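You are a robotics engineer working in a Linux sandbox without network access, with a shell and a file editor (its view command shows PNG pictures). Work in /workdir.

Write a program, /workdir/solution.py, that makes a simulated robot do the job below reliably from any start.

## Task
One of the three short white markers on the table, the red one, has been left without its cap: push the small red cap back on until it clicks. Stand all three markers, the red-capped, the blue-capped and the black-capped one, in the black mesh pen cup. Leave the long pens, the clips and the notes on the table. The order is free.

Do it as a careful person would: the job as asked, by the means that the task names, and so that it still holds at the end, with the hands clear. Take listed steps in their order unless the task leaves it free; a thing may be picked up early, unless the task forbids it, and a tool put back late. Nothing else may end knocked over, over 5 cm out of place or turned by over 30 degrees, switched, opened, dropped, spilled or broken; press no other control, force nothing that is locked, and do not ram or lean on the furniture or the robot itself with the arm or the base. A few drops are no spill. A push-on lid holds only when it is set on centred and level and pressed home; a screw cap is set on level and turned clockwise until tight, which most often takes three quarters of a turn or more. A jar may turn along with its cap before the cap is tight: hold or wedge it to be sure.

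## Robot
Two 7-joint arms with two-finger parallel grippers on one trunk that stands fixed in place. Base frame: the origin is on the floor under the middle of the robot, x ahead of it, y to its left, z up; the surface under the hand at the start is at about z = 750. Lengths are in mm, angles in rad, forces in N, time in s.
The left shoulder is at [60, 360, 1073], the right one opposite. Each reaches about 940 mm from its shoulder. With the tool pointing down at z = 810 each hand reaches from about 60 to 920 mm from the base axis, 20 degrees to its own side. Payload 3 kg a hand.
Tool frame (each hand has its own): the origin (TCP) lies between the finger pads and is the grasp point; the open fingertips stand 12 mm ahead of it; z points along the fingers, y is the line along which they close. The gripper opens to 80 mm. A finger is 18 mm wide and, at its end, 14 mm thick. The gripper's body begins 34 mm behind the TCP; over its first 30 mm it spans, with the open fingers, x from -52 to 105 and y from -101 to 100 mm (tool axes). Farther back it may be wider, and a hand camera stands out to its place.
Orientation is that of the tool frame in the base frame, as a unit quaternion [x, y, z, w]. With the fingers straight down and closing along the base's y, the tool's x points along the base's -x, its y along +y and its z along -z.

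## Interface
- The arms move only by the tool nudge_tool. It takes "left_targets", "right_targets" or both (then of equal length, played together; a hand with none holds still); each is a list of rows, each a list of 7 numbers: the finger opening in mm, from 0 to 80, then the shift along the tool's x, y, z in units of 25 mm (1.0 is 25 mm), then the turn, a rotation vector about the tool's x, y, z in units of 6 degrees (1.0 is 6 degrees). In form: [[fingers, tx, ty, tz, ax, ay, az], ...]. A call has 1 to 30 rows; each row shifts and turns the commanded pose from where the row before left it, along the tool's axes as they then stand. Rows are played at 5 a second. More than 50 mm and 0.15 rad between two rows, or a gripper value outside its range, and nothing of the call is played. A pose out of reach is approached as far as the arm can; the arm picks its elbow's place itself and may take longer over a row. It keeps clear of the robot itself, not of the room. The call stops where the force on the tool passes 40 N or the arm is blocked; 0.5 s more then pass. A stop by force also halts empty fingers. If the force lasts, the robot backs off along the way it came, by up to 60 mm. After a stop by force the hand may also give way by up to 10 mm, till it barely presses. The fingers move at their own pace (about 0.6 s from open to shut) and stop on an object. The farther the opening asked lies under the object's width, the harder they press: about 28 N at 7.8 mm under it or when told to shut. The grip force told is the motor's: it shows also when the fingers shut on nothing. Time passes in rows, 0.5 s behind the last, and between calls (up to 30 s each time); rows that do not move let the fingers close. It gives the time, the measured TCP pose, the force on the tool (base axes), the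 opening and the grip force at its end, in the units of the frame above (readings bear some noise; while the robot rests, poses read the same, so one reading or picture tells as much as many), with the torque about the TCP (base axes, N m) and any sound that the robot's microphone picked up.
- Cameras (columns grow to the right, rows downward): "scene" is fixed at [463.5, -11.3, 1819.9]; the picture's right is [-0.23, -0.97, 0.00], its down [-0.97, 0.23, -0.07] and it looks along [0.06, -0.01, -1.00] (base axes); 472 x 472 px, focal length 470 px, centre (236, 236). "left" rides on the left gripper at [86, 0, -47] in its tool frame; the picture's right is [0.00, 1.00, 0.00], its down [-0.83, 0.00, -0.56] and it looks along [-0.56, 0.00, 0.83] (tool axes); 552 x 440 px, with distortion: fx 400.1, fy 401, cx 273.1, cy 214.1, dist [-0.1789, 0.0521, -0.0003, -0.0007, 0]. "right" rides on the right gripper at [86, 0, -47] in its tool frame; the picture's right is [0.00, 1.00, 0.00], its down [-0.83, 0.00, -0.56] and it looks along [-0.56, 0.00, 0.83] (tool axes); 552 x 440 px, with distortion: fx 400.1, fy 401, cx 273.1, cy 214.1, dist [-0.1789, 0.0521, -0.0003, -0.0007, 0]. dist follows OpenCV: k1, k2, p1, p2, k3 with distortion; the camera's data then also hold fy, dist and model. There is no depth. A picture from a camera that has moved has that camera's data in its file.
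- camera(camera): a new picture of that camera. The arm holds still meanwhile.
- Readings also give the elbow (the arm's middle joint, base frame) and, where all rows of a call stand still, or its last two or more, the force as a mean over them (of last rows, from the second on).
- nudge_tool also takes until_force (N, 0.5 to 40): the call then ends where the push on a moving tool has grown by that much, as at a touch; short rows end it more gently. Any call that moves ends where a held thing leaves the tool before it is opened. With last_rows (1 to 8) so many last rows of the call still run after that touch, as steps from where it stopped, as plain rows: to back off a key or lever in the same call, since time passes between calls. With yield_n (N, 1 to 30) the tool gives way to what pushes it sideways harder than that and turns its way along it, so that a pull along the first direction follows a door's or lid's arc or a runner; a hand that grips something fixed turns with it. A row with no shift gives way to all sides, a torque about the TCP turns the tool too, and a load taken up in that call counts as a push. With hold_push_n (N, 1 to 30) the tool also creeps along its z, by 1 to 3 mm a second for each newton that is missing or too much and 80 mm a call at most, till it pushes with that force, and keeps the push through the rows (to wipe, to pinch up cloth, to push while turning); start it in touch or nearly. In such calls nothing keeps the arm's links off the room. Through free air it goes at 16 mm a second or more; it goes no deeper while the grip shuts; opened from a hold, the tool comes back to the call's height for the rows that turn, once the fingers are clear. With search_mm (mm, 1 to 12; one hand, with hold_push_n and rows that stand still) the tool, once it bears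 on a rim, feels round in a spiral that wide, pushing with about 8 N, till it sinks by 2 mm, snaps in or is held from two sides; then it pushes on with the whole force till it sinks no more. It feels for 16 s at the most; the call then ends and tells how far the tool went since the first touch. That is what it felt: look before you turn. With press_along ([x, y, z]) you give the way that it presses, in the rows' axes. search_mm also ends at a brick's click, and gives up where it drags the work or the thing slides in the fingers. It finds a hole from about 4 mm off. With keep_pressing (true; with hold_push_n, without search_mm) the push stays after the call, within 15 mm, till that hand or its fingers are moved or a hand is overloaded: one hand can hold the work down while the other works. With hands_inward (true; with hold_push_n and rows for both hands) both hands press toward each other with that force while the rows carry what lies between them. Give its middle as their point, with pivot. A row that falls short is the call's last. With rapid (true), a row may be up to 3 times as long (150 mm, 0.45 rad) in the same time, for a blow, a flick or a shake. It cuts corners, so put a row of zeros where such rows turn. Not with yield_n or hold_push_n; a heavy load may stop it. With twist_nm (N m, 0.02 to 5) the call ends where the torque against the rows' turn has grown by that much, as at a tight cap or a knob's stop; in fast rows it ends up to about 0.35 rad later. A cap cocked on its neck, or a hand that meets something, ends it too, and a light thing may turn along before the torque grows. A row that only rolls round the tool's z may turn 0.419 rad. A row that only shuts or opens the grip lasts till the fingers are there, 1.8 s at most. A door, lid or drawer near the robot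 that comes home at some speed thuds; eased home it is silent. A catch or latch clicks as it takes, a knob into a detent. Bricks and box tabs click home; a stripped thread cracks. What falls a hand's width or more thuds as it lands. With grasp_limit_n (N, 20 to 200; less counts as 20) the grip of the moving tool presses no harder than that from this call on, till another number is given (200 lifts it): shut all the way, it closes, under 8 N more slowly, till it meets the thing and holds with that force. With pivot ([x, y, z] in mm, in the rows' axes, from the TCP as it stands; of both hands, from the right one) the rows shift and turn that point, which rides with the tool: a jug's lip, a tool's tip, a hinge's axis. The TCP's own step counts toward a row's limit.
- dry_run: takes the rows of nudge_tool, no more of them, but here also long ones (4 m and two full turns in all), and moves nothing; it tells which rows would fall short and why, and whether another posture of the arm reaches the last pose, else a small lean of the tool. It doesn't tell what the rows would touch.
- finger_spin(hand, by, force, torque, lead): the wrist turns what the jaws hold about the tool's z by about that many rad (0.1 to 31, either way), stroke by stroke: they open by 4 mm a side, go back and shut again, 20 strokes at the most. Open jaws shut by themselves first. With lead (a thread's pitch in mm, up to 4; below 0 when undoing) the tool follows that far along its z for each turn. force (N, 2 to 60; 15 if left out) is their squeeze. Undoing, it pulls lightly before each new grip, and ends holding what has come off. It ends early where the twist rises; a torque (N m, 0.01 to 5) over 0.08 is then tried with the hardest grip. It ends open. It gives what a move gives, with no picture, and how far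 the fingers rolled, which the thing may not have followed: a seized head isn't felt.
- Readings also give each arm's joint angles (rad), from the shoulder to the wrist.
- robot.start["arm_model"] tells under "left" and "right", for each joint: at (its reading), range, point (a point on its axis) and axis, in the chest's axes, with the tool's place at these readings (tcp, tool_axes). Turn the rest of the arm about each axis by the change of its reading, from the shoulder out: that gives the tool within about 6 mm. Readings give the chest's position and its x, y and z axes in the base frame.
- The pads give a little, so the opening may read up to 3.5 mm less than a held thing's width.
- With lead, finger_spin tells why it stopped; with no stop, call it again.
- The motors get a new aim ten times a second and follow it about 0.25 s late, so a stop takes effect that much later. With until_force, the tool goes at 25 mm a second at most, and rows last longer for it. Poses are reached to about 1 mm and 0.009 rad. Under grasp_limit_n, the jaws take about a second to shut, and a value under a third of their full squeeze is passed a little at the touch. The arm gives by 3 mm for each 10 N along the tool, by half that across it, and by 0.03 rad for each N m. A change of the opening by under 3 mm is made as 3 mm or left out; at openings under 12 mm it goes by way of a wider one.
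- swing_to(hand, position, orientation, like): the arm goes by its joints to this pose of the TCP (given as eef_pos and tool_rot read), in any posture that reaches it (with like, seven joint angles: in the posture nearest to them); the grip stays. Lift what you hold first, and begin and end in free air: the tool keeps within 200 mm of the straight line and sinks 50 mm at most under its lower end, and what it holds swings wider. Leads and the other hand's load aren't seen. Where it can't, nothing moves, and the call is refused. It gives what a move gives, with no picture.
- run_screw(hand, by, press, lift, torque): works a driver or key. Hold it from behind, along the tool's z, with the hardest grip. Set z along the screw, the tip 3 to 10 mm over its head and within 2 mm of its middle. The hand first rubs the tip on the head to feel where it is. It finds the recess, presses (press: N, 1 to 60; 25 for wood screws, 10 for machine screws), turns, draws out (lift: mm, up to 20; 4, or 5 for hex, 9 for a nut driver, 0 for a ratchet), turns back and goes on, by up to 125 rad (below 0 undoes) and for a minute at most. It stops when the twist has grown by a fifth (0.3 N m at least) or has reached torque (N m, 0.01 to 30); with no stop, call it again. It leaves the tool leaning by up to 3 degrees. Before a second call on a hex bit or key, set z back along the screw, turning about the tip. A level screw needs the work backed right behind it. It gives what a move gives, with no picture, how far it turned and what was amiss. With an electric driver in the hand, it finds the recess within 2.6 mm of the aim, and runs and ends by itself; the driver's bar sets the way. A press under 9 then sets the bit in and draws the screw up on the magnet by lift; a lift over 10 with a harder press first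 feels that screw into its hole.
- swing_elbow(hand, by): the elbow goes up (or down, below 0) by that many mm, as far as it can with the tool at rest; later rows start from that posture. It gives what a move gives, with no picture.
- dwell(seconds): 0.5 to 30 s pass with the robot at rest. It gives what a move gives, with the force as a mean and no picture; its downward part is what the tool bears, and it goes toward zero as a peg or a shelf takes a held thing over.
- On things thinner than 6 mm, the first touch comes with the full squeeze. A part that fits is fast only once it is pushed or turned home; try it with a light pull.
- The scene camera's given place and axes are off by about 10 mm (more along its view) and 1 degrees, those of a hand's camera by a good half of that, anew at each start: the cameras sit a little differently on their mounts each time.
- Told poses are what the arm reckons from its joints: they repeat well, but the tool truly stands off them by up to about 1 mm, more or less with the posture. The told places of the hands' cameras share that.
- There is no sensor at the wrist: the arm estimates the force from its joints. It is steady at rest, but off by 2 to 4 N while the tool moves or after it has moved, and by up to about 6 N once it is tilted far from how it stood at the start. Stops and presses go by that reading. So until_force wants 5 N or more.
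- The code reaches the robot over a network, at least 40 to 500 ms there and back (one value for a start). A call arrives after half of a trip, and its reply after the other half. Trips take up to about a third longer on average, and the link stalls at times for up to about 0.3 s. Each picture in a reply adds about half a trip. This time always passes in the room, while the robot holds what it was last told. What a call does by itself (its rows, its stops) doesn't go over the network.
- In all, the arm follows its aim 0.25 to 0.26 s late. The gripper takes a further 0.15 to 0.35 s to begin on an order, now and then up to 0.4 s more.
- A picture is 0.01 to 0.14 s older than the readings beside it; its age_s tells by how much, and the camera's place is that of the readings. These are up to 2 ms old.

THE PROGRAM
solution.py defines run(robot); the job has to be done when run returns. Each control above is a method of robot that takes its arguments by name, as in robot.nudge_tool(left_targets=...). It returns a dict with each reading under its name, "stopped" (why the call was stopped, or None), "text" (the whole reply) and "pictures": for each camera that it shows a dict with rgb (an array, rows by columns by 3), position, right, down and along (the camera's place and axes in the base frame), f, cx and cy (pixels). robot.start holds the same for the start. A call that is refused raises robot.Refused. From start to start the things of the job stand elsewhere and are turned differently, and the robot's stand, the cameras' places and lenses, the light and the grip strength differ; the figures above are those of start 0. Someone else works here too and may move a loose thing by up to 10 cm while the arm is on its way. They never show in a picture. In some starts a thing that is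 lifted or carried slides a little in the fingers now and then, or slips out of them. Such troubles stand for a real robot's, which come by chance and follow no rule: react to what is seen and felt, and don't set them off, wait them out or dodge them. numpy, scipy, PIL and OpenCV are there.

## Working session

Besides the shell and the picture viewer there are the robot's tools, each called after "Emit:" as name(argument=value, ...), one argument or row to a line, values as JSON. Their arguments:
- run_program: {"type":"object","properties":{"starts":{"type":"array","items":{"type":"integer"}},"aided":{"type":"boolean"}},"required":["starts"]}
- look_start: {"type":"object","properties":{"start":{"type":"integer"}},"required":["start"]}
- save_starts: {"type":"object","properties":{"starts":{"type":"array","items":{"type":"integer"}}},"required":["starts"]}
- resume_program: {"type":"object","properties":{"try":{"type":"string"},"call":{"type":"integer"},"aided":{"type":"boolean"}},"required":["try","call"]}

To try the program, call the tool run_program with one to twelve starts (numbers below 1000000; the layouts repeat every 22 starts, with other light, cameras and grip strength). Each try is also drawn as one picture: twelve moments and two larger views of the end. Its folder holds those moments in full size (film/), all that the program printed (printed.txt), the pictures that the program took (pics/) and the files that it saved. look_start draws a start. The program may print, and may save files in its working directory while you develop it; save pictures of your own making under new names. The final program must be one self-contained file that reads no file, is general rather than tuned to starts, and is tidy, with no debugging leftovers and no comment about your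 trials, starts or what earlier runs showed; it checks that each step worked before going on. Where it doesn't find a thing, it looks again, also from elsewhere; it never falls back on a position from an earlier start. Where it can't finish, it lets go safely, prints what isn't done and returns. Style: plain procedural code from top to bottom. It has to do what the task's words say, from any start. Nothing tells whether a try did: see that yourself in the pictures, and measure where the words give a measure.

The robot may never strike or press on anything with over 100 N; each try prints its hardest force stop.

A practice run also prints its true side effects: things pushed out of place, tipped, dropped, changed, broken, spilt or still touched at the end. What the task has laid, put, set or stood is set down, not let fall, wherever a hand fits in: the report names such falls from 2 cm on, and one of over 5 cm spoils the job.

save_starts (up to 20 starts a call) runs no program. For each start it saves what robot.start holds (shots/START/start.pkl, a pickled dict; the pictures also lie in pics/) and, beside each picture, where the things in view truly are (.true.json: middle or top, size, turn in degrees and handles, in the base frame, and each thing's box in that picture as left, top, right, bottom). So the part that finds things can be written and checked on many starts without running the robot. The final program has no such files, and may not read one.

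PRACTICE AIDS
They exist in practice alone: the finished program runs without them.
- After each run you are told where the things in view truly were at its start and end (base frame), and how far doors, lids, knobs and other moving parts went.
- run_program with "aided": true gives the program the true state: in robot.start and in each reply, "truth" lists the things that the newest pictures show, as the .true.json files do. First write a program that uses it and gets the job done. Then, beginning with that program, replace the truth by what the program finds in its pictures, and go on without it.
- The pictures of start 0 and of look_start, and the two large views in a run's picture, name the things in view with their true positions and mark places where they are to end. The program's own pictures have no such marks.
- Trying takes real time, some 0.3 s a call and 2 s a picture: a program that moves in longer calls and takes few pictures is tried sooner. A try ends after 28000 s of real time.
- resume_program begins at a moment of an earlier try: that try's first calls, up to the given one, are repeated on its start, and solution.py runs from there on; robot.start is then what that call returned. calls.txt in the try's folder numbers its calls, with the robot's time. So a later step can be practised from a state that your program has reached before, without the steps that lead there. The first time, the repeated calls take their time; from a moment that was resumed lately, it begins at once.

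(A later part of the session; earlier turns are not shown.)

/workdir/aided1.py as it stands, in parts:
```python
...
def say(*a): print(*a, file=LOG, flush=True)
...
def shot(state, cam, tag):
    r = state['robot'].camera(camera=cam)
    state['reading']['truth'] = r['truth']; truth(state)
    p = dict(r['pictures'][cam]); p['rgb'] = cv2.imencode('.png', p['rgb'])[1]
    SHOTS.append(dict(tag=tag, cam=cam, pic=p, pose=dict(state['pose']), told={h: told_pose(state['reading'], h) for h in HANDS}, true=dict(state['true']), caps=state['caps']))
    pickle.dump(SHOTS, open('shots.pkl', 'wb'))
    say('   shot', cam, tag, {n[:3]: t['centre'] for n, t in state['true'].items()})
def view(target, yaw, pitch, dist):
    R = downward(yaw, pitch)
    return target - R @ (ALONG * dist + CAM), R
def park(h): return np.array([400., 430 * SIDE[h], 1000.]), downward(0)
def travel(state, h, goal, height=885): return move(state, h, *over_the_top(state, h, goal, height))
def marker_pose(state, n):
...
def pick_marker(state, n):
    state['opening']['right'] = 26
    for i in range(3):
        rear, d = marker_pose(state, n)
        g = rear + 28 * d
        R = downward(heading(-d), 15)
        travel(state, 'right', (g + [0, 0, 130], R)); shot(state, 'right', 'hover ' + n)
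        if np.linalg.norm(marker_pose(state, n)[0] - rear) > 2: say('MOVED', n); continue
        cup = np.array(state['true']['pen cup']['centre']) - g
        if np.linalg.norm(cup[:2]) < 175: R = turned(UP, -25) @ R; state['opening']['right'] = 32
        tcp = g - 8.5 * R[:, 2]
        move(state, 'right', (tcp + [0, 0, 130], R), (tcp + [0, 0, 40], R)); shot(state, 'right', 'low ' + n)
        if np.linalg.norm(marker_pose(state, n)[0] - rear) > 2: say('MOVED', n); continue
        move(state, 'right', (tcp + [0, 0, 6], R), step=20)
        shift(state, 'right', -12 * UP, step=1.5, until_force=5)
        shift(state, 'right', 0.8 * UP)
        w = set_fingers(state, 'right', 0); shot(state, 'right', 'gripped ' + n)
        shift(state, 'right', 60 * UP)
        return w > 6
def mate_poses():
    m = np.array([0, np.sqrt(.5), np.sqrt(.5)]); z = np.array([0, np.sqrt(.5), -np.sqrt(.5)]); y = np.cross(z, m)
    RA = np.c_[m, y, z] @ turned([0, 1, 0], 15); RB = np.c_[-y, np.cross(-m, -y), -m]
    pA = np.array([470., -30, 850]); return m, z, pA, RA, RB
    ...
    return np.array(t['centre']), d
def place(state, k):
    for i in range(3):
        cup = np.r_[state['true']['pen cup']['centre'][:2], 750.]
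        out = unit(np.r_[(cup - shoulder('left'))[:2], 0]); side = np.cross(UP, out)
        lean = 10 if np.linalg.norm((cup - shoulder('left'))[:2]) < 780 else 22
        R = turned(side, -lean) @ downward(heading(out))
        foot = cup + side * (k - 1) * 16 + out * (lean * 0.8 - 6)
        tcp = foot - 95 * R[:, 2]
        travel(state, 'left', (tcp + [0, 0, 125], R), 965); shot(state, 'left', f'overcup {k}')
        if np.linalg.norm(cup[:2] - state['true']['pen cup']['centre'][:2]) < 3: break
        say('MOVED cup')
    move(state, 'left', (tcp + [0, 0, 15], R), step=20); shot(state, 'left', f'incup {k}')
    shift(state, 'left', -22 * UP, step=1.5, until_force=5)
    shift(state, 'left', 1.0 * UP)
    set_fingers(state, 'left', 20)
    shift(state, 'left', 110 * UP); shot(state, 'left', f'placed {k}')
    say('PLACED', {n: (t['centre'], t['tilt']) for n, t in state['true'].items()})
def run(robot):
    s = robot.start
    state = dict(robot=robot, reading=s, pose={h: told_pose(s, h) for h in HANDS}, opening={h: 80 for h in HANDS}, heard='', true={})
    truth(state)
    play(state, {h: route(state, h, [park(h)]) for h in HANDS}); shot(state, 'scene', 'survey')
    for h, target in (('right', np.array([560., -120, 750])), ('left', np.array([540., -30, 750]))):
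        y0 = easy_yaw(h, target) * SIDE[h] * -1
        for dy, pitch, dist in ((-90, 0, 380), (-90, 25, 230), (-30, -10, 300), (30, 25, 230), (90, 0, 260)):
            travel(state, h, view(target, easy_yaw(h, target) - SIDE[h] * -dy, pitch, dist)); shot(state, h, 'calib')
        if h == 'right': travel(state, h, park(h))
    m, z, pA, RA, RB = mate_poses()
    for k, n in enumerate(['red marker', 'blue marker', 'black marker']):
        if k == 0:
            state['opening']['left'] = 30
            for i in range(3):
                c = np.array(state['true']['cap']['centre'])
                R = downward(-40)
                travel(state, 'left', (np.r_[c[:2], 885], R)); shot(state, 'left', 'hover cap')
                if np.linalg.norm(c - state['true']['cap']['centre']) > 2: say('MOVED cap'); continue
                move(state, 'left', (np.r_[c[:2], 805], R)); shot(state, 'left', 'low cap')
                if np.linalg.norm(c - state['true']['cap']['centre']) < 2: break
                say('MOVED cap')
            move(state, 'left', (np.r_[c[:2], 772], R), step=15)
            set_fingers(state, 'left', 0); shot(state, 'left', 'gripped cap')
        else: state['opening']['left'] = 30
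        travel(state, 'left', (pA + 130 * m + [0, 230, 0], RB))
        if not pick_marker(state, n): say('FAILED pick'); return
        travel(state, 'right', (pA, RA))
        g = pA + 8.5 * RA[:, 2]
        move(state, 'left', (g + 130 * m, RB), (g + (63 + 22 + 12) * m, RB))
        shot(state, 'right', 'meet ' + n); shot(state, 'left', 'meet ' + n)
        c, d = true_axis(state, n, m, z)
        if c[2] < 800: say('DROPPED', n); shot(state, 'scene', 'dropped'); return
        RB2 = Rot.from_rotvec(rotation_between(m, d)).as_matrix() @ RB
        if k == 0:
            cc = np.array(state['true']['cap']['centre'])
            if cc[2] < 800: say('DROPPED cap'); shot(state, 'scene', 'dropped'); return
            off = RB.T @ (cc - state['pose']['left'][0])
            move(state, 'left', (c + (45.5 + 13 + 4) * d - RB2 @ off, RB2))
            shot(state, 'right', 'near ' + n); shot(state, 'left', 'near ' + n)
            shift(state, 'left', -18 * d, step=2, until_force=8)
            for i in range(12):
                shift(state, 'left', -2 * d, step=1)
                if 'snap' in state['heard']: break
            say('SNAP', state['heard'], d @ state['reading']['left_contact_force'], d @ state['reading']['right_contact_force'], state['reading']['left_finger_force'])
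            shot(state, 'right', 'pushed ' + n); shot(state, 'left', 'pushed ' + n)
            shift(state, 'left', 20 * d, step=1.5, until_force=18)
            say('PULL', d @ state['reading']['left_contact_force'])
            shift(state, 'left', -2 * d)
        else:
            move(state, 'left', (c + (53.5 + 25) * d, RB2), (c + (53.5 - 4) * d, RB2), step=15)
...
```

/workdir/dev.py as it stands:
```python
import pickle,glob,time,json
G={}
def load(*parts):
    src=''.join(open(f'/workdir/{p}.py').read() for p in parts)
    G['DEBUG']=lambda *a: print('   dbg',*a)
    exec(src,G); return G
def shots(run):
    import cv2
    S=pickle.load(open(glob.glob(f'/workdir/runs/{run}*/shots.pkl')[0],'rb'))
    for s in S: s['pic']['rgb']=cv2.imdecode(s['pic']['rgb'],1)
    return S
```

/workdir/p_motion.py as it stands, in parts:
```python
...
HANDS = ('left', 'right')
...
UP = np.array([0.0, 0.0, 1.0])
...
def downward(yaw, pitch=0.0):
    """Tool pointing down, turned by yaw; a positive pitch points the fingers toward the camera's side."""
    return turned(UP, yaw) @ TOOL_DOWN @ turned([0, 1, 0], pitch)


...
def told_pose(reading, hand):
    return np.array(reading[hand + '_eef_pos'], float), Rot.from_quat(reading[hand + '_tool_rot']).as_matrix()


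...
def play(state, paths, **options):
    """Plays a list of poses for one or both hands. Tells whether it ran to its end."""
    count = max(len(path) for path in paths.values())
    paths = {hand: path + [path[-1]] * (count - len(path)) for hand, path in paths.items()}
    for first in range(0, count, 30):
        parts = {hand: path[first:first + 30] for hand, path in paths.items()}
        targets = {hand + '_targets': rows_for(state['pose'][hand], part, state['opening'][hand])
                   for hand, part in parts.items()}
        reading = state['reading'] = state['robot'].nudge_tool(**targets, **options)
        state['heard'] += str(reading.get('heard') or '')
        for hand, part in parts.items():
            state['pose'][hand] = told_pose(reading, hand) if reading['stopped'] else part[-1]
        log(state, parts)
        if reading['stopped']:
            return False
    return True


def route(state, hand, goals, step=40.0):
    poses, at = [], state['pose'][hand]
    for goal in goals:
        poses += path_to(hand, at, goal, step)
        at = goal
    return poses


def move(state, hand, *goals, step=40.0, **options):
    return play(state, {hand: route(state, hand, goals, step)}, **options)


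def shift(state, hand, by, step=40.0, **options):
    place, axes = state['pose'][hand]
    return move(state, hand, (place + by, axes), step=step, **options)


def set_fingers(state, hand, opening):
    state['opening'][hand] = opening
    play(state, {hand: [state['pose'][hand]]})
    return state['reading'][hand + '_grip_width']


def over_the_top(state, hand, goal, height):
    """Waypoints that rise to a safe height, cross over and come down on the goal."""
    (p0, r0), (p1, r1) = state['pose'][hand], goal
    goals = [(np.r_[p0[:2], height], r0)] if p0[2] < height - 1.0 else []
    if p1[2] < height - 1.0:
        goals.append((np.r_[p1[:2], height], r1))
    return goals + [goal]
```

```bash
cd /workdir
python3 - <<'EOF'
m=open('p_motion.py').read()
m=m.replace("""        for hand, part in parts.items():
            state['pose'][hand] = told_pose(reading, hand) if reading['stopped'] else part[-1]
""","""        state['pose'] = {hand: told_pose(reading, hand) for hand in HANDS}
""")
open('p_motion.py','w').write(m)
a=open('aided1.py').read()
i=a.index("    play(state, {h: route(state, h, [park(h)])"); j=a.index("    m, z, pA, RA, RB = mate_poses()")
a=a[:i]+"""    state['opening'] = {h: 24 for h in HANDS}
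    play(state, {h: route(state, h, [park(h)]) for h in HANDS}); shot(state, 'scene', 'survey'); shot(state, 'left', 'pads'); shot(state, 'right', 'pads')
    state['opening']['left'] = 80
    travel(state, 'left', view(np.array([640., 120, 750]), 0, -15, 420)); shot(state, 'left', 'overview'); travel(state, 'left', park('left'))
"""+a[j:]
i=a.index("        if k == 0:\n            state['opening']['left'] = 30"); j=a.index("        travel(state, 'right', (pA, RA))")
a=a[:i]+"""        if not pick_marker(state, n): say('FAILED pick'); return
        state['opening']['left'] = 30
        if k == 0:
            travel(state, 'right', (pA + [0, -260, 0], RA))
            for i in range(3):
                c = np.array(state['true']['cap']['centre'])
                R = downward(-40)
                travel(state, 'left', view(np.r_[c[:2], 760], 20, 0, 200)); shot(state, 'left', 'hover cap')
                travel(state, 'left', (np.r_[c[:2], 865], R)); shot(state, 'left', 'hover cap')
                if np.linalg.norm(c - state['true']['cap']['centre']) > 2: say('MOVED cap', c); continue
                move(state, 'left', (np.r_[c[:2], 805], R)); shot(state, 'left', 'low cap')
                if np.linalg.norm(c - state['true']['cap']['centre']) < 2: break
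                say('MOVED cap', c)
            move(state, 'left', (np.r_[c[:2], 771], R), step=15)
            set_fingers(state, 'left', 0); shot(state, 'left', 'gripped cap')
        travel(state, 'left', (pA + 130 * m + [0, 40, 0], RB))
"""+a[j:]
a=a.replace("def travel(state, h, goal, height=885): return move(state, h, *over_the_top(state, h, goal, height))","def travel(state, h, goal, height=885): return move(state, h, *over_the_top(state, h, goal, height)) or move(state, h, goal)")
a=a.replace("say('MOVED', n)","say('MOVED', n, rear + 45.5 * d, state['true'][n])").replace("say('MOVED cup')","say('MOVED cup', cup, state['true']['pen cup']['centre'])")
a=a.replace("    m, z, pA, RA, RB = mate_poses()\n    for k, n in enumerate(['red marker', 'blue marker', 'black marker']):\n","    m, z, pA, RA, RB = mate_poses()\n    for k, n in enumerate(['red marker', 'blue marker', 'black marker']):\n      one(state, k, n, m, z, pA, RA, RB)\n    travel(state, 'left', park('left'), 965); travel(state, 'right', park('right')); shot(state, 'scene', 'end')\ndef one(state, k, n, m, z, pA, RA, RB):\n    if True:\n")
a=a.replace("        place(state, k)\n    travel(state, 'left', park('left'), 965); shot(state, 'scene', 'end')","        place(state, k); travel(state, 'left', park('left'), 965)")
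a=a.replace("shot(state, 'scene', 'dropped'); return","return dropped(state)")
a+="""
def dropped(state):
    travel(state, 'left', park('left'), 965)
    p, R = state['pose']['right']
    travel(state, 'right', (np.array([470., -300, 885]), downward(-75, 15)))
    shot(state, 'scene', 'dropped')
    if state['reading']['right_grip_width'] > 5:
        shift(state, 'right', -119 * UP); set_fingers(state, 'right', 26); shift(state, 'right', 119 * UP)
    c = np.array(state['true']['cap']['centre'], float)
    if state['reading']['left_grip_width'] < 5 and state['true']['cap']['tilt'] > 60 and c[2] < 780:
        state['opening']['left'] = 30
        for yaw in (20, -40, -130):
            travel(state, 'left', view(c, yaw, 0, 190)); shot(state, 'left', 'lying cap')
        travel(state, 'left', park('left'))
"""
open('aided1.py','w').write(a)
EOF
cat p_motion.py aided1.py > solution.py; python3 -c "import ast;ast.parse(open('solution.py').read())"
```

```text
(no output)
```

Emit:
run_program(
  starts=[1,7,11,14],
  aided=true,
)

```text
start 1: the program crashed; ended at 151 s after 107 calls; force stops 0; side effects: black marker is still touched; picture: runs/007_start1/film.png
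truly, at the start (base frame, mm): red marker middle [809.0, -156.0, 755.0], turned 15.0 degrees; pen cup middle [723.0, 290.0, 799.0], turned -38.0 degrees; blue marker middle [469.0, -135.0, 755.0], turned 0.0 degrees; black marker middle [543.0, 129.0, 755.0], turned -30.0 degrees; gel pen middle [638.0, -241.0, 755.0], turned 113.0 degrees; black pen button middle [571.0, -271.0, 756.0], slid to -0.0 (shut 0.0, open 7.0); memo note middle [607.0, -257.0, 750.0], its own corners [[588.0, -307.0, 750.0], [657.0, -276.0, 750.0], [627.0, -207.0, 750.0], [557.0, -238.0, 750.0]], 100% lying open; medium pink clip jaw middle [654.0, -214.0, 756.0], turned to -0.0 degrees (shut 0.0, open 36.0); black pen button middle [684.0, -187.0, 767.0], slid to -0.0 (shut 0.0, open 7.0); medium binder clip middle [653.0, -215.0, 753.0], turned 58.0 degrees; large green clip jaw middle [722.0, -260.0, 758.0], turned to -0.0 degrees (shut 0.0, open 36.0); memo note middle [696.0, -270.0, 750.0], its own corners [[735.0, -234.0, 750.0], [659.0, -231.0, 750.0], [657.0, -307.0, 750.0], [733.0, -310.0, 750.0]], 100% lying open; black pen refill middle [700.0, -218.0, 756.0], slid to -0.0 (shut 0.0, open 7.0); upper medium pink clip handle middle [666.0, -195.0, 754.0], turned to -0.0 degrees (shut 0.0, open 163.0); upper large green clip handle middle [712.0, -233.0, 754.0], turned to -0.0 degrees (shut 0.0, open 162.0); large binder clip middle [722.0, -261.0, 754.0], turned 110.0 degrees
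truly, at the end (base frame, mm): red marker middle [459.0, 37.0, 755.0], turned 12.0 degrees; pen cup middle [719.0, 283.0, 799.0], turned -38.0 degrees; blue marker middle [703.0, 284.0, 798.0], turned -30.0 degrees; black marker middle [548.0, 122.0, 814.0], turned -27.0 degrees; marker cap middle [567.0, 156.0, 816.0], turned -27.0 degrees; clear pen refill middle [652.0, -66.0, 755.0], slid to -0.0 (shut 0.0, open 7.0); memo note middle [630.0, -92.0, 750.0], its own corners [[684.0, -94.0, 750.0], [632.0, -39.0, 750.0], [577.0, -91.0, 750.0], [629.0, -146.0, 750.0]], 100% lying open; small pink clip jaw middle [604.0, -104.0, 755.0], turned to -0.0 degrees (shut 0.0, open 36.0); memo note middle [712.0, -34.0, 750.0], its own corners [[667.0, -63.0, 750.0], [741.0, -80.0, 750.0], [757.0, -6.0, 750.0], [683.0, 11.0, 750.0]], 100% lying open; marker cap middle [687.0, 286.0, 834.0], turned -30.0 degrees; marker cap middle [727.0, 269.0, 759.0], turned -103.0 degrees; gel pen middle [723.0, -64.0, 755.0], turned 70.0 degrees; gel pen middle [644.0, -127.0, 761.0], turned -150.0 degrees; medium green clip jaw middle [679.0, -118.0, 756.0], turned to -0.0 degrees (shut 0.0, open 36.0); memo note middle [596.0, -155.0, 750.0], its own corners [[628.0, -198.0, 750.0], [639.0, -123.0, 750.0], [564.0, -111.0, 750.0], [552.0, -186.0, 750.0]], 100% lying open; gel pen middle [715.0, -88.0, 755.0], turned 69.0 degrees
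truly, parts that move: black pen button slides from 0 (shut) to 7 (open) mm: -0 at the start, -0 to -0 on the way, -0 at the end; medium pink clip jaw turns from 0 (shut) to 36 (open) degrees: -0 at the start, -0 to -0 on the way, -0 at the end; large green clip jaw turns from 0 (shut) to 36 (open) degrees: -0 at the start, -0 to -0 on the way, -0 at the end; black pen refill slides from 0 (shut) to 7 (open) mm: -0 at the start, -0 to -0 on the way, -0 at the end; upper medium pink clip handle turns from 0 (shut) to 163 (open) degrees: -0 at the start, -0 to -0 on the way, -0 at the end; upper large green clip handle turns from 0 (shut) to 162 (open) degrees: -0 at the start, -0 to -0 on the way, -0 at the end; storage box lid turns from 0 (shut) to 182 (open) degrees: 182.3 at the start, 182.3 to 182.3 on the way, 182.3 at the end; small pink clip jaw turns from 0 (shut) to 36 (open) degrees: -0 at the start, -0 to -0 on the way, -0 at the end
Traceback (most recent call last):
  File "solution.py", line 226, in run
    one(state, k, n, m, z, pA, RA, RB)
    ~~~^^^^^^^^^^^^^^^^^^^^^^^^^^^^^^^
  File "solution.py", line 246, in one
    travel(state, 'right', (pA, RA))
    ~~~~~~^^^^^^^^^^^^^^^^^^^^^^^^^^
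  File "solution.py", line 169, in travel
    def travel(state, h, goal, height=885): return move(state, h, *over_the_top(state, h, goal, height)) or move(state, h, goal)
                                                   ~~~~^^^^^^^^^^^^^^^^^^^^^^^^^^^^^^^^^^^^^^^^^^^^^^^^^
  File "solution.py", line 117, in move
    return play(state, {hand: route(state, hand, goals, step)}, **options)
  File "solution.py", line 99, in play
    reading = state['reading'] = state['robot'].nudge_tool(**targets, **options)
                                 ~~~~~~~~~~~~~~~~~~~~~~~~~^^^^^^^^^^^^^^^^^^^^^^
Refused: row 1 steps farther than a row can; nothing moved

start 7: the program crashed; ended at 136 s after 105 calls; force stops 0; side effects: black marker is still touched; picture: runs/007_start7/film.png
truly, at the start (base frame, mm): red marker middle [759.0, -105.0, 755.0], turned 15.0 degrees; pen cup middle [781.0, 132.0, 799.0], turned 31.0 degrees; blue marker middle [419.0, -84.0, 755.0], turned 0.0 degrees; black marker middle [493.0, 179.0, 755.0], turned -30.0 degrees; pen cap middle [579.0, -121.0, 757.0], turned 84.0 degrees; black pen button middle [637.0, -134.0, 767.0], slid to -0.0 (shut 0.0, open 7.0); gel pen middle [588.0, -192.0, 755.0], turned 113.0 degrees; black pen button middle [522.0, -222.0, 756.0], slid to -0.0 (shut 0.0, open 7.0); medium pink clip jaw middle [604.0, -165.0, 756.0], turned to -0.0 degrees (shut 0.0, open 36.0); gel pen middle [595.0, -75.0, 761.0], turned -148.0 degrees; memo note middle [546.0, -105.0, 750.0], its own corners [[577.0, -148.0, 750.0], [590.0, -73.0, 750.0], [515.0, -61.0, 750.0], [502.0, -136.0, 750.0]], 100% lying open; memo note middle [557.0, -207.0, 750.0], its own corners [[538.0, -257.0, 750.0], [608.0,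 -226.0, 750.0], [577.0, -157.0, 750.0], [507.0, -187.0, 750.0]], 100% lying open; medium binder clip middle [603.0, -165.0, 753.0], turned 58.0 degrees; memo note middle [593.0, -133.0, 751.0], its own corners [[628.0, -92.0, 751.0], [552.0, -99.0, 752.0], [559.0, -174.0, 757.0], [634.0, -168.0, 750.0]], 100% lying open; upper medium pink clip handle middle [616.0, -145.0, 754.0], turned to -0.0 degrees (shut 0.0, open 163.0); upper small pink clip handle middle [565.0, -67.0, 754.0], turned to -0.0 degrees (shut 0.0, open 165.0)
truly, at the end (base frame, mm): red marker middle [464.0, 51.0, 755.0], turned 7.0 degrees; pen cup middle [775.0, 129.0, 799.0], turned 35.0 degrees; blue marker middle [770.0, 130.0, 800.0], turned -41.0 degrees; black marker middle [493.0, 179.0, 816.0], turned -30.0 degrees; marker cap middle [513.0, 213.0, 816.0], turned -30.0 degrees; clear pen refill middle [602.0, -15.0, 755.0], slid to -0.0 (shut 0.0, open 7.0); memo note middle [580.0, -42.0, 750.0], its own corners [[634.0, -44.0, 750.0], [582.0, 12.0, 750.0], [527.0, -41.0, 750.0], [579.0, -96.0, 751.0]], 100% lying open; memo note middle [662.0, 16.0, 750.0], its own corners [[617.0, -13.0, 750.0], [691.0, -30.0, 750.0], [707.0, 45.0, 750.0], [633.0, 61.0, 750.0]], 100% lying open; gel pen middle [673.0, -14.0, 755.0], turned 70.0 degrees; gel pen middle [595.0, -75.0, 761.0], turned -148.0 degrees; medium green clip jaw middle [629.0, -68.0, 756.0], turned to -0.0 degrees (shut 0.0, open 36.0); memo note middle [546.0, -105.0, 750.0], its own corners [[577.0, -148.0, 750.0], [590.0, -73.0, 750.0], [515.0, -61.0, 750.0], [502.0, -136.0, 750.0]], 100% lying open; gel pen middle [665.0, -38.0, 755.0], turned 69.0 degrees; marker cap middle [770.0, 129.0, 839.0], turned -41.0 degrees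; pen cap middle [579.0, -121.0, 757.0], turned 84.0 degrees; memo note middle [643.0, -88.0, 750.0], its own corners [[640.0, -142.0, 750.0], [697.0, -91.0, 751.0], [646.0, -34.0, 750.0], [589.0, -85.0, 750.0]], 100% lying open
truly, parts that move: black pen button slides from 0 (shut) to 7 (open) mm: -0 at the start, -0 to -0 on the way, -0 at the end; medium pink clip jaw turns from 0 (shut) to 36 (open) degrees: -0 at the start, -0 to -0 on the way, -0 at the end; upper medium pink clip handle turns from 0 (shut) to 163 (open) degrees: -0 at the start, -0 to -0 on the way, -0 at the end; upper small pink clip handle turns from 0 (shut) to 165 (open) degrees: -0 at the start, -0 to -0 on the way, -0 at the end; storage box lid turns from 0 (shut) to 182 (open) degrees: 182.3 at the start, 182.3 to 182.3 on the way, 182.3 at the end; large green clip jaw turns from 0 (shut) to 36 (open) degrees: -0 at the start, -0 to -0 on the way, -0 at the end; small pink clip jaw turns from 0 (shut) to 36 (open) degrees: -0 at the start, -0 to -0 on the way, -0 at the end; clear pen refill slides from 0 (shut) to 7 (open) mm: -0 at the start, -0 to -0 on the way, -0 at the end
Traceback (most recent call last):
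  File "solution.py", line 226, in run
    one(state, k, n, m, z, pA, RA, RB)
    ~~~^^^^^^^^^^^^^^^^^^^^^^^^^^^^^^^
  File "solution.py", line 246, in one
    travel(state, 'right', (pA, RA))
    ~~~~~~^^^^^^^^^^^^^^^^^^^^^^^^^^
  File "solution.py", line 169, in travel
    def travel(state, h, goal, height=885): return move(state, h, *over_the_top(state, h, goal, height)) or move(state, h, goal)
                                                   ~~~~^^^^^^^^^^^^^^^^^^^^^^^^^^^^^^^^^^^^^^^^^^^^^^^^^
  File "solution.py", line 117, in move
    return play(state, {hand: route(state, hand, goals, step)}, **options)
  File "solution.py", line 99, in play
    reading = state['reading'] = state['robot'].nudge_tool(**targets, **options)
                                 ~~~~~~~~~~~~~~~~~~~~~~~~~^^^^^^^^^^^^^^^^^^^^^^
Refused: row 1 steps farther than a row can; nothing moved

start 11: the program crashed; ended at 127 s after 92 calls; force stops 0; side effects: black marker is still touched; picture: runs/007_start11/film.png
truly, at the start (base frame, mm): red marker middle [809.0, -106.0, 755.0], turned 15.0 degrees; pen cup middle [902.0, 219.0, 799.0], turned -52.0 degrees; blue marker middle [469.0, -85.0, 755.0], turned 0.0 degrees; black marker middle [543.0, 179.0, 755.0], turned -30.0 degrees; marker cap middle [563.0, 213.0, 755.0], turned -30.0 degrees; black pen button middle [684.0, -135.0, 767.0], slid to -0.0 (shut 0.0, open 7.0); medium pink clip jaw middle [654.0, -165.0, 756.0], turned to -0.0 degrees (shut 0.0, open 36.0); gel pen middle [638.0, -192.0, 755.0], turned 113.0 degrees; pen cap middle [630.0, -122.0, 757.0], turned -95.0 degrees; medium binder clip middle [653.0, -165.0, 753.0], turned 58.0 degrees; upper medium pink clip handle middle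 [666.0, -145.0, 754.0], turned to -0.0 degrees (shut 0.0, open 163.0); marker cap middle [510.0, 19.0, 763.0], turned -90.0 degrees; gel pen middle [643.0, -75.0, 761.0], turned -149.0 degrees; black pen refill middle [684.0, -133.0, 755.0], slid to -0.0 (shut 0.0, open 7.0); lower medium pink clip handle middle [665.0, -146.0, 752.0], turned to -0.0 degrees (shut 0.0, open 163.0); memo note middle [643.0, -132.0, 751.0], its own corners [[678.0, -91.0, 751.0], [603.0, -97.0, 751.0], [608.0, -172.0, 756.0], [683.0, -167.0, 750.0]], 100% lying open
truly, at the end (base frame, mm): red marker middle [466.0, -281.0, 755.0], turned 15.0 degrees; pen cup middle [901.0, 220.0, 799.0], turned -51.0 degrees; blue marker middle [889.0, 221.0, 796.0], turned -38.0 degrees; black marker middle [546.0, 175.0, 823.0], turned -30.0 degrees; marker cap middle [566.0, 209.0, 822.0], turned -30.0 degrees; marker cap middle [501.0, 46.0, 755.0], turned -148.0 degrees; clear pen refill middle [652.0, -16.0, 755.0], slid to -0.0 (shut 0.0, open 7.0); small pink clip jaw middle [604.0, -54.0, 755.0], turned to -0.0 degrees (shut 0.0, open 36.0); memo note middle [631.0, -42.0, 750.0], its own corners [[684.0, -44.0, 750.0], [632.0, 11.0, 750.0], [577.0, -41.0, 750.0], [629.0, -96.0, 751.0]], 100% lying open; memo note middle [712.0, 16.0, 750.0], its own corners [[667.0, -13.0, 750.0], [741.0, -30.0, 750.0], [757.0, 44.0, 750.0], [683.0, 61.0, 750.0]], 100% lying open; gel pen middle [723.0, -14.0, 755.0], turned 70.0 degrees; gel pen middle [643.0, -75.0, 761.0], turned -149.0 degrees; medium green clip jaw middle [679.0, -68.0, 756.0], turned to -0.0 degrees (shut 0.0, open 36.0); memo note middle [596.0, -104.0, 750.0], its own corners [[628.0, -147.0, 750.0], [639.0, -72.0, 750.0], [564.0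, -61.0, 750.0], [553.0, -136.0, 750.0]], 100% lying open; gel pen middle [715.0, -38.0, 755.0], turned 69.0 degrees; memo note middle [693.0, -88.0, 750.0], its own corners [[690.0, -142.0, 750.0], [747.0, -91.0, 751.0], [696.0, -35.0, 750.0], [639.0, -85.0, 750.0]], 100% lying open
truly, parts that move: black pen button slides from 0 (shut) to 7 (open) mm: -0 at the start, -0 to -0 on the way, -0 at the end; medium pink clip jaw turns from 0 (shut) to 36 (open) degrees: -0 at the start, -0 to -0 on the way, -0 at the end; upper medium pink clip handle turns from 0 (shut) to 163 (open) degrees: -0 at the start, -0 to -0 on the way, -0 at the end; black pen refill slides from 0 (shut) to 7 (open) mm: -0 at the start, -0 to -0 on the way, -0 at the end; lower medium pink clip handle turns from 0 (shut) to 163 (open) degrees: -0 at the start, -0 to -0 on the way, -0 at the end; storage box lid turns from 0 (shut) to 182 (open) degrees: 182.3 at the start, 182.3 to 182.3 on the way, 182.3 at the end; small pink clip jaw turns from 0 (shut) to 36 (open) degrees: -0 at the start, -0 to -0 on the way, -0 at the end; clear pen refill slides from 0 (shut) to 7 (open) mm: -0 at the start, -0 to -0 on the way, -0 at the end
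Traceback (most recent call last):
  File "solution.py", line 226, in run
    one(state, k, n, m, z, pA, RA, RB)
    ~~~^^^^^^^^^^^^^^^^^^^^^^^^^^^^^^^
  File "solution.py", line 246, in one
    travel(state, 'right', (pA, RA))
    ~~~~~~^^^^^^^^^^^^^^^^^^^^^^^^^^
  File "solution.py", line 169, in travel
    def travel(state, h, goal, height=885): return move(state, h, *over_the_top(state, h, goal, height)) or move(state, h, goal)
                                                   ~~~~^^^^^^^^^^^^^^^^^^^^^^^^^^^^^^^^^^^^^^^^^^^^^^^^^
  File "solution.py", line 117, in move
    return play(state, {hand: route(state, hand, goals, step)}, **options)
  File "solution.py", line 99, in play
    reading = state['reading'] = state['robot'].nudge_tool(**targets, **options)
                                 ~~~~~~~~~~~~~~~~~~~~~~~~~^^^^^^^^^^^^^^^^^^^^^^
Refused: row 1 steps farther than a row can; nothing moved

start 14: the program crashed; ended at 124 s after 92 calls; force stops 0; side effects: black marker is still touched; picture: runs/007_start14/film.png
truly, at the start (base frame, mm): red marker middle [809.0, -205.0, 755.0], turned 15.0 degrees; pen cup middle [672.0, 29.0, 799.0], turned -167.0 degrees; blue marker middle [469.0, -184.0, 755.0], turned 0.0 degrees; black marker middle [543.0, 79.0, 755.0], turned -30.0 degrees; black pen button middle [572.0, -321.0, 756.0], slid to -0.0 (shut 0.0, open 7.0); marker cap middle [563.0, 113.0, 755.0], turned -30.0 degrees; memo note middle [607.0, -307.0, 750.0], its own corners [[588.0, -357.0, 750.0], [657.0, -326.0, 750.0], [627.0, -257.0, 750.0], [557.0, -287.0, 750.0]], 100% lying open; gel pen middle [638.0, -292.0, 755.0], turned 113.0 degrees; medium pink clip jaw middle [654.0, -265.0, 756.0], turned to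 -0.0 degrees (shut 0.0, open 36.0); pen cap middle [630.0, -218.0, 756.0], turned 84.0 degrees; medium binder clip middle [653.0, -265.0, 753.0], turned 58.0 degrees; black pen button middle [682.0, -238.0, 768.0], slid to -0.0 (shut 0.0, open 7.0); memo note middle [596.0, -205.0, 750.0], its own corners [[628.0, -248.0, 750.0], [639.0, -173.0, 750.0], [564.0, -161.0, 750.0], [552.0, -236.0, 750.0]], 100% lying open; memo note middle [643.0, -233.0, 751.0], its own corners [[678.0, -192.0, 751.0], [603.0, -198.0, 751.0], [609.0, -273.0, 756.0], [684.0, -268.0, 750.0]], 100% lying open; upper medium pink clip handle middle [666.0, -245.0, 754.0], turned to -0.0 degrees (shut 0.0, open 163.0); lower medium pink clip handle middle [666.0, -246.0, 752.0], turned to -0.0 degrees (shut 0.0, open 163.0)
truly, at the end (base frame, mm): red marker middle [466.0, -282.0, 755.0], turned 15.0 degrees; pen cup middle [672.0, 29.0, 799.0], turned -167.0 degrees; blue marker middle [657.0, 38.0, 798.0], turned -52.0 degrees; black marker middle [553.0, 68.0, 814.0], turned -53.0 degrees; marker cap middle [585.0, 90.0, 814.0], turned -53.0 degrees; marker cap middle [644.0, 45.0, 834.0], turned -52.0 degrees; marker cap middle [393.0, 120.0, 755.0], turned -142.0 degrees; black pen refill middle [610.0, -119.0, 754.0], slid to -0.0 (shut 0.0, open 7.0); black pen refill middle [660.0, -93.0, 756.0], slid to -0.0 (shut 0.0, open 7.0); clear pen refill middle [652.0, -115.0, 755.0], slid to -0.0 (shut 0.0, open 7.0); small binder clip middle [604.0, -154.0, 753.0], turned -50.0 degrees; small pink clip jaw middle [604.0, -154.0, 755.0], turned to -0.0 degrees (shut 0.0, open 36.0); memo note middle [630.0, -142.0, 750.0], its own corners [[684.0, -144.0, 750.0], [632.0, -89.0, 750.0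], [577.0, -141.0, 750.0], [629.0, -196.0, 750.0]], 100% lying open; memo note middle [712.0, -84.0, 750.0], its own corners [[667.0, -113.0, 750.0], [741.0, -130.0, 750.0], [757.0, -55.0, 750.0], [683.0, -39.0, 750.0]], 100% lying open; upper small pink clip handle middle [615.0, -167.0, 754.0], turned to -0.0 degrees (shut 0.0, open 165.0); lower small pink clip handle middle [615.0, -167.0, 752.0], turned to -0.0 degrees (shut 0.0, open 165.0)
truly, parts that move: black pen button slides from 0 (shut) to 7 (open) mm: -0 at the start, -0 to -0 on the way, -0 at the end; medium pink clip jaw turns from 0 (shut) to 36 (open) degrees: -0 at the start, -0 to -0 on the way, -0 at the end; upper medium pink clip handle turns from 0 (shut) to 163 (open) degrees: -0 at the start, -0 to -0 on the way, -0 at the end; lower medium pink clip handle turns from 0 (shut) to 163 (open) degrees: -0 at the start, -0 to -0 on the way, -0 at the end; black pen refill slides from 0 (shut) to 7 (open) mm: -0 at the start, -0 to -0 on the way, -0 at the end; clear pen button slides from 0 (shut) to 7 (open) mm: -0 at the start, -0 to -0 on the way, -0 at the end; upper large green clip handle turns from 0 (shut) to 162 (open) degrees: -0 at the start, -0 to -0 on the way, -0 at the end; lower large green clip handle turns from 0 (shut) to 162 (open) degrees: -0 at the start, -0 to -0 on the way, -0 at the end
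Traceback (most recent call last):
  File "solution.py", line 226, in run
    one(state, k, n, m, z, pA, RA, RB)
    ~~~^^^^^^^^^^^^^^^^^^^^^^^^^^^^^^^
  File "solution.py", line 246, in one
    travel(state, 'right', (pA, RA))
    ~~~~~~^^^^^^^^^^^^^^^^^^^^^^^^^^
  File "solution.py", line 169, in travel
    def travel(state, h, goal, height=885): return move(state, h, *over_the_top(state, h, goal, height)) or move(state, h, goal)
                                                   ~~~~^^^^^^^^^^^^^^^^^^^^^^^^^^^^^^^^^^^^^^^^^^^^^^^^^
  File "solution.py", line 117, in move
    return play(state, {hand: route(state, hand, goals, step)}, **options)
  File "solution.py", line 99, in play
    reading = state['reading'] = state['robot'].nudge_tool(**targets, **options)
                                 ~~~~~~~~~~~~~~~~~~~~~~~~~^^^^^^^^^^^^^^^^^^^^^^
Refused: row 1 steps farther than a row can; nothing moved
```

```bash
cd /workdir; for d in runs/007* runs/008* runs/009* runs/010*; do echo $d; grep -E 'MOVED|DROP|FAIL|SNAP|PULL|PLACED|thud|left the|short|reach' $d/log.txt | sed 's/  */ /g' | cut -c1-330; done
```

```text
runs/007_start1
SNAP snap 12.726341370561704 -13.477767029743905 31.1
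PULL -1.2898753546336412
64.4 r [470.8 -29.8 849.9] err [0. 0. 0.] [-0.1 -0.1 -0. ] F [-0.1, -1.6, 1.0] w 29.8 0.1 [('cap', [63.0, -1.0, 28.0], 46)] thud 
PLACED {'red marker': ([459.0, 37.0, 755.0], 90), 'pen cup': ([719.0, 283.0, 799.0], 0), 'blue marker': ([469.0, -135.0, 755.0], 90), 'black marker': ([543.0, 129.0, 755.0], 90), 'cap': ([727.0, 271.0, 759.0], 90)}
PLACED {'red marker': ([459.0, 37.0, 755.0], 90), 'pen cup': ([719.0, 283.0, 799.0], 0), 'blue marker': ([703.0, 284.0, 798.0], 24), 'black marker': ([543.0, 129.0, 755.0], 90), 'cap': ([727.0, 269.0, 759.0], 90)}
runs/007_start11
35.4 l [470. 101.9 941.9] err [ 28.4 -59. -41.2] [-31.5 7.9 27.9] F [-0.7, 0.7, -0.7] w 0.0 28.6 [] thud stopped in row 7 (left hand): the held thing left the tool; the commanded pose is now the measured one
DROPPED cap
PLACED {'red marker': ([466.0, -281.0, 755.0], 90), 'pen cup': ([901.0, 220.0, 799.0], 0), 'blue marker': ([889.0, 221.0, 796.0], 30), 'black marker': ([543.0, 179.0, 755.0], 90), 'cap': ([501.0, 46.0, 755.0], 90)}
runs/007_start14
35.7 l [470. 101.9 941.9] err [0.4 0.2 0.4] [-0.2 0. 0.4] F [0.0, 1.2, 0.6] w 0.0 34.0 [] thud stopped in row 14 (left hand): the held thing left the tool; the commanded pose is now the measured one
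DROPPED cap
PLACED {'red marker': ([466.0, -282.0, 755.0], 90), 'pen cup': ([672.0, 29.0, 799.0], 0), 'blue marker': ([657.0, 38.0, 798.0], 23), 'black marker': ([543.0, 79.0, 755.0], 90), 'cap': ([393.0, 120.0, 755.0], 90)}
runs/007_start7
SNAP snap 9.369767905466828 -7.072458996976207 36.3
PULL 1.3769760259781676
54.3 r [469.9 -29.8 850.1] err [0.1 0. 0. ] [0. 0. 0.] F [1.4, -0.5, 0.5] w 29.8 0.1 [] thud 
PLACED {'red marker': ([464.0, 51.0, 755.0], 90), 'pen cup': ([775.0, 129.0, 799.0], 0), 'blue marker': ([419.0, -84.0, 755.0], 90), 'black marker': ([493.0, 179.0, 755.0], 90), 'cap': ([786.0, 114.0, 759.0], 90)}
PLACED {'red marker': ([464.0, 51.0, 755.0], 90), 'pen cup': ([775.0, 129.0, 799.0], 0), 'blue marker': ([769.0, 130.0, 800.0], 1), 'black marker': ([493.0, 179.0, 755.0], 90), 'cap': ([786.0, 114.0, 759.0], 90)}
runs/008*
runs/009*
runs/010*grep: runs/008*/log.txt: No such file or directory
grep: runs/009*/log.txt: No such file or directory
grep: runs/010*/log.txt: No such file or directory
```

```bash
cd /workdir
for s in 11 14 1; do echo == $s; grep -v '^   shot' runs/007_start$s/log.txt | grep -E "w (8|9|10|11)\.|thud" | sed -E 's/err \[[^]]*\] \[[^]]*\]//; s/F \[[^]]*\]//; s/  */ /g' | cut -c1-130 | awk 'NR<=12 || /blu/' | head -24; done
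```

```text
== 11
19.2 r [ 815. -125.1 764.9] w 8.7 37.1 [('red', [17.0, 0.0, 15.0], 90)] 
20.4 r [ 815. -125.1 825. ] w 8.7 36.7 [('red', [17.0, 1.0, 15.0], 90)] 
23.6 r [ 470. -290. 850.] w 8.7 37.0 [('red', [17.0, 0.0, 16.0], 45)] 
33.6 l [510.1 19.6 769.8] w 9.8 36.7 [('cap', [0.0, -0.0, 7.0], 0)] 
35.4 l [470. 101.9 941.9] w 0.0 28.6 [] thud stopped in row 7 (left hand): the held thing left the tool; the commanded pose is now
40.1 r [470. -30. 850.] w 8.7 36.6 [('red', [17.0, -0.0, 15.0], 45)] 
46.9 r [ 470. -300. 885.] w 8.7 37.1 [('red', [17.0, 1.0, 15.0], 90)] 
48.4 r [ 470.7 -300.7 765. ] w 8.7 37.1 [('red', [17.0, 1.0, 15.0], 90)] 
73.7 r [ 468.8 -104.9 764.9] w 8.4 37.2 [('blu', [17.0, 0.0, 15.0], 90)] 
75.0 r [ 468.8 -104.9 824.9] w 8.4 36.5 [('blu', [17.0, 0.0, 14.0], 90)] 
80.6 r [470. -30. 850.] w 8.7 36.8 [('blu', [17.0, 1.0, 16.0], 45)] 
84.5 l [470.8 26.5 891.8] w 9.2 37.4 [('blu', [-0.0, 1.0, 49.0], 45)] 
96.2 l [878.3 223. 963.1] w 9.2 37.2 [('blu', [1.0, 1.0, 49.0], 21)] 
98.2 l [878.3 223. 853.1] w 9.2 37.5 [('pen', [-2.0, -1.0, 58.0], 0), ('blu', [1.0, 0.0, 49.0], 21)] 
100.5 l [879.1 223.3 829.7] w 9.2 36.9 [('pen', [-5.0, -0.0, 51.0], 0), ('blu', [1.0, 1.0, 49.0], 21)] stopped in row 7 (left hand
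101.3 l [878.5 223.1 844.8] w 9.2 37.1 [('pen', [-5.0, -1.0, 52.0], 0), ('blu', [1.0, 0.0, 49.0], 21)] 
== 14
17.3 r [ 814.5 -223.5 765.8] w 8.7 44.4 [('red', [16.0, -0.0, 16.0], 90)] 
18.5 r [ 814.5 -223.6 825.8] w 8.7 43.5 [('red', [16.0, 0.0, 17.0], 91)] 
21.5 r [ 470. -290. 850.] w 8.7 44.1 [('red', [15.0, 0.0, 17.0], 46)] 
31.9 l [509.6 -79.9 771.6] w 9.7 44.1 [('cap', [-1.0, -0.0, 8.0], 0)] 
35.7 l [470. 101.9 941.9] w 0.0 34.0 [] thud stopped in row 14 (left hand): the held thing left the tool; the commanded pose is no
39.2 r [470. -30. 850.] w 8.7 44.2 [('red', [16.0, -0.0, 17.0], 46)] 
46.0 r [ 470. -300. 885.] w 8.7 44.7 [('red', [15.0, 0.0, 17.0], 91)] 
47.4 r [ 471. -300.5 766.1] w 8.7 44.7 [('red', [16.0, -0.0, 16.0], 90)] 
71.1 r [ 469.7 -203.8 765.4] w 8.3 44.3 [('blu', [16.0, 0.0, 15.0], 90)] 
72.3 r [ 469.7 -203.8 825.4] w 8.3 43.8 [('blu', [16.0, -0.0, 15.0], 90)] 
77.1 r [470. -30. 850.] w 8.3 43.7 [('blu', [16.0, -0.0, 16.0], 45)] 
81.1 l [470.4 25.8 890.6] w 9.2 43.6 [('blu', [0.0, 0.0, 49.0], 45)] 
92.2 l [659.2 35.9 968.6] w 9.2 44.0 [('blu', [-0.0, 0.0, 49.0], 10)] 
94.2 l [659.2 35.9 858.6] w 9.2 43.9 [('pen', [-4.0, 1.0, 62.0], 0), ('blu', [-0.0, 0.0, 49.0], 10)] 
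97.3 l [658.1 35.1 836.8] w 9.2 43.9 [('pen', [-7.0, 0.0, 51.0], 0), ('blu', [0.0, -0.0, 48.0], 10)] stopped in row 12 (left hand)
98.1 l [658. 36.2 848.7] w 9.2 44.0 [('pen', [-7.0, 1.0, 52.0], 0), ('blu', [0.0, 0.0, 48.0], 10)] 
== 1
20.6 r [ 814.6 -174.7 765.6] w 8.8 31.3 [('red', [17.0, -0.0, 16.0], 90)] 
21.9 r [ 814.5 -174.7 825.6] w 8.8 30.6 [('red', [16.0, -0.0, 15.0], 90)] 
25.3 r [ 470. -290. 850.] w 8.8 31.2 [('red', [17.0, 0.0, 16.0], 46)] 
37.6 l [510.1 -30.8 770.2] w 9.9 30.9 [('cap', [1.0, -1.0, 7.0], 0)] 
41.3 l [470. 101.9 941.9] w 9.9 30.8 [('cap', [0.0, -0.0, 8.0], 45)] 
43.7 r [470. -30. 850.] w 8.8 31.0 [('red', [16.0, -1.0, 15.0], 45)] 
44.8 l [470. 46. 914.3] w 9.9 30.9 [('cap', [0.0, -1.0, 7.0], 45)] 
46.2 l [471.4 41.9 906.1] w 9.9 30.9 [('red', [-0.0, -1.0, 70.0], 46), ('cap', [0.0, -0.0, 8.0], 46)] 
49.4 l [471.1 28.7 892.6] w 9.9 31.1 [('red', [0.0, -1.0, 53.0], 46), ('cap', [0.0, -0.0, 8.0], 46)] 
50.7 l [471.1 27.6 891. ] w 9.9 30.8 [('red', [-1.0, -0.0, 51.0], 46), ('cap', [0.0, 0.0, 8.0], 46)] 
51.9 l [470.4 26.2 890.2] w 9.9 31.3 [('red', [-0.0, -0.0, 49.0], 46), ('cap', [1.0, 0.0, 7.0], 46)] 
53.2 l [470.6 24.9 888.9] w 9.9 30.7 [('red', [0.0, -0.0, 48.0], 46), ('cap', [0.0, -1.0, 8.0], 46)] 
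97.1 r [ 470. -154.3 765.4] w 8.7 31.1 [('blu', [16.0, -0.0, 15.0], 90)] 
98.4 r [ 470. -154.4 825.5] w 8.7 30.9 [('blu', [17.0, -0.0, 15.0], 90)] 
103.4 r [470. -30. 850.] w 8.7 30.8 [('blu', [17.0, -0.0, 15.0], 45)] 
107.7 l [470.7 27.3 891.5] w 9.4 31.6 [('blu', [0.0, -0.0, 50.0], 45)] 
119.3 l [704.6 284.7 968.6] w 9.4 31.2 [('blu', [-0.0, -1.0, 50.0], 10)] 
121.4 l [704.6 284.7 858.6] w 9.4 30.5 [('pen', [-3.0, 1.0, 61.0], 0), ('blu', [0.0, -1.0, 50.0], 10)] 
124.6 l [704.8 283.9 836.9] w 9.4 31.1 [('pen', [-5.0, 1.0, 51.0], 0), ('blu', [1.0, -1.0, 50.0], 10)] stopped in row 11 (left han
125.4 l [705. 283.8 849.2] w 9.4 31.1 [('pen', [-5.0, 1.0, 52.0], 0), ('blu', [0.0, -1.0, 50.0], 10)] 
```

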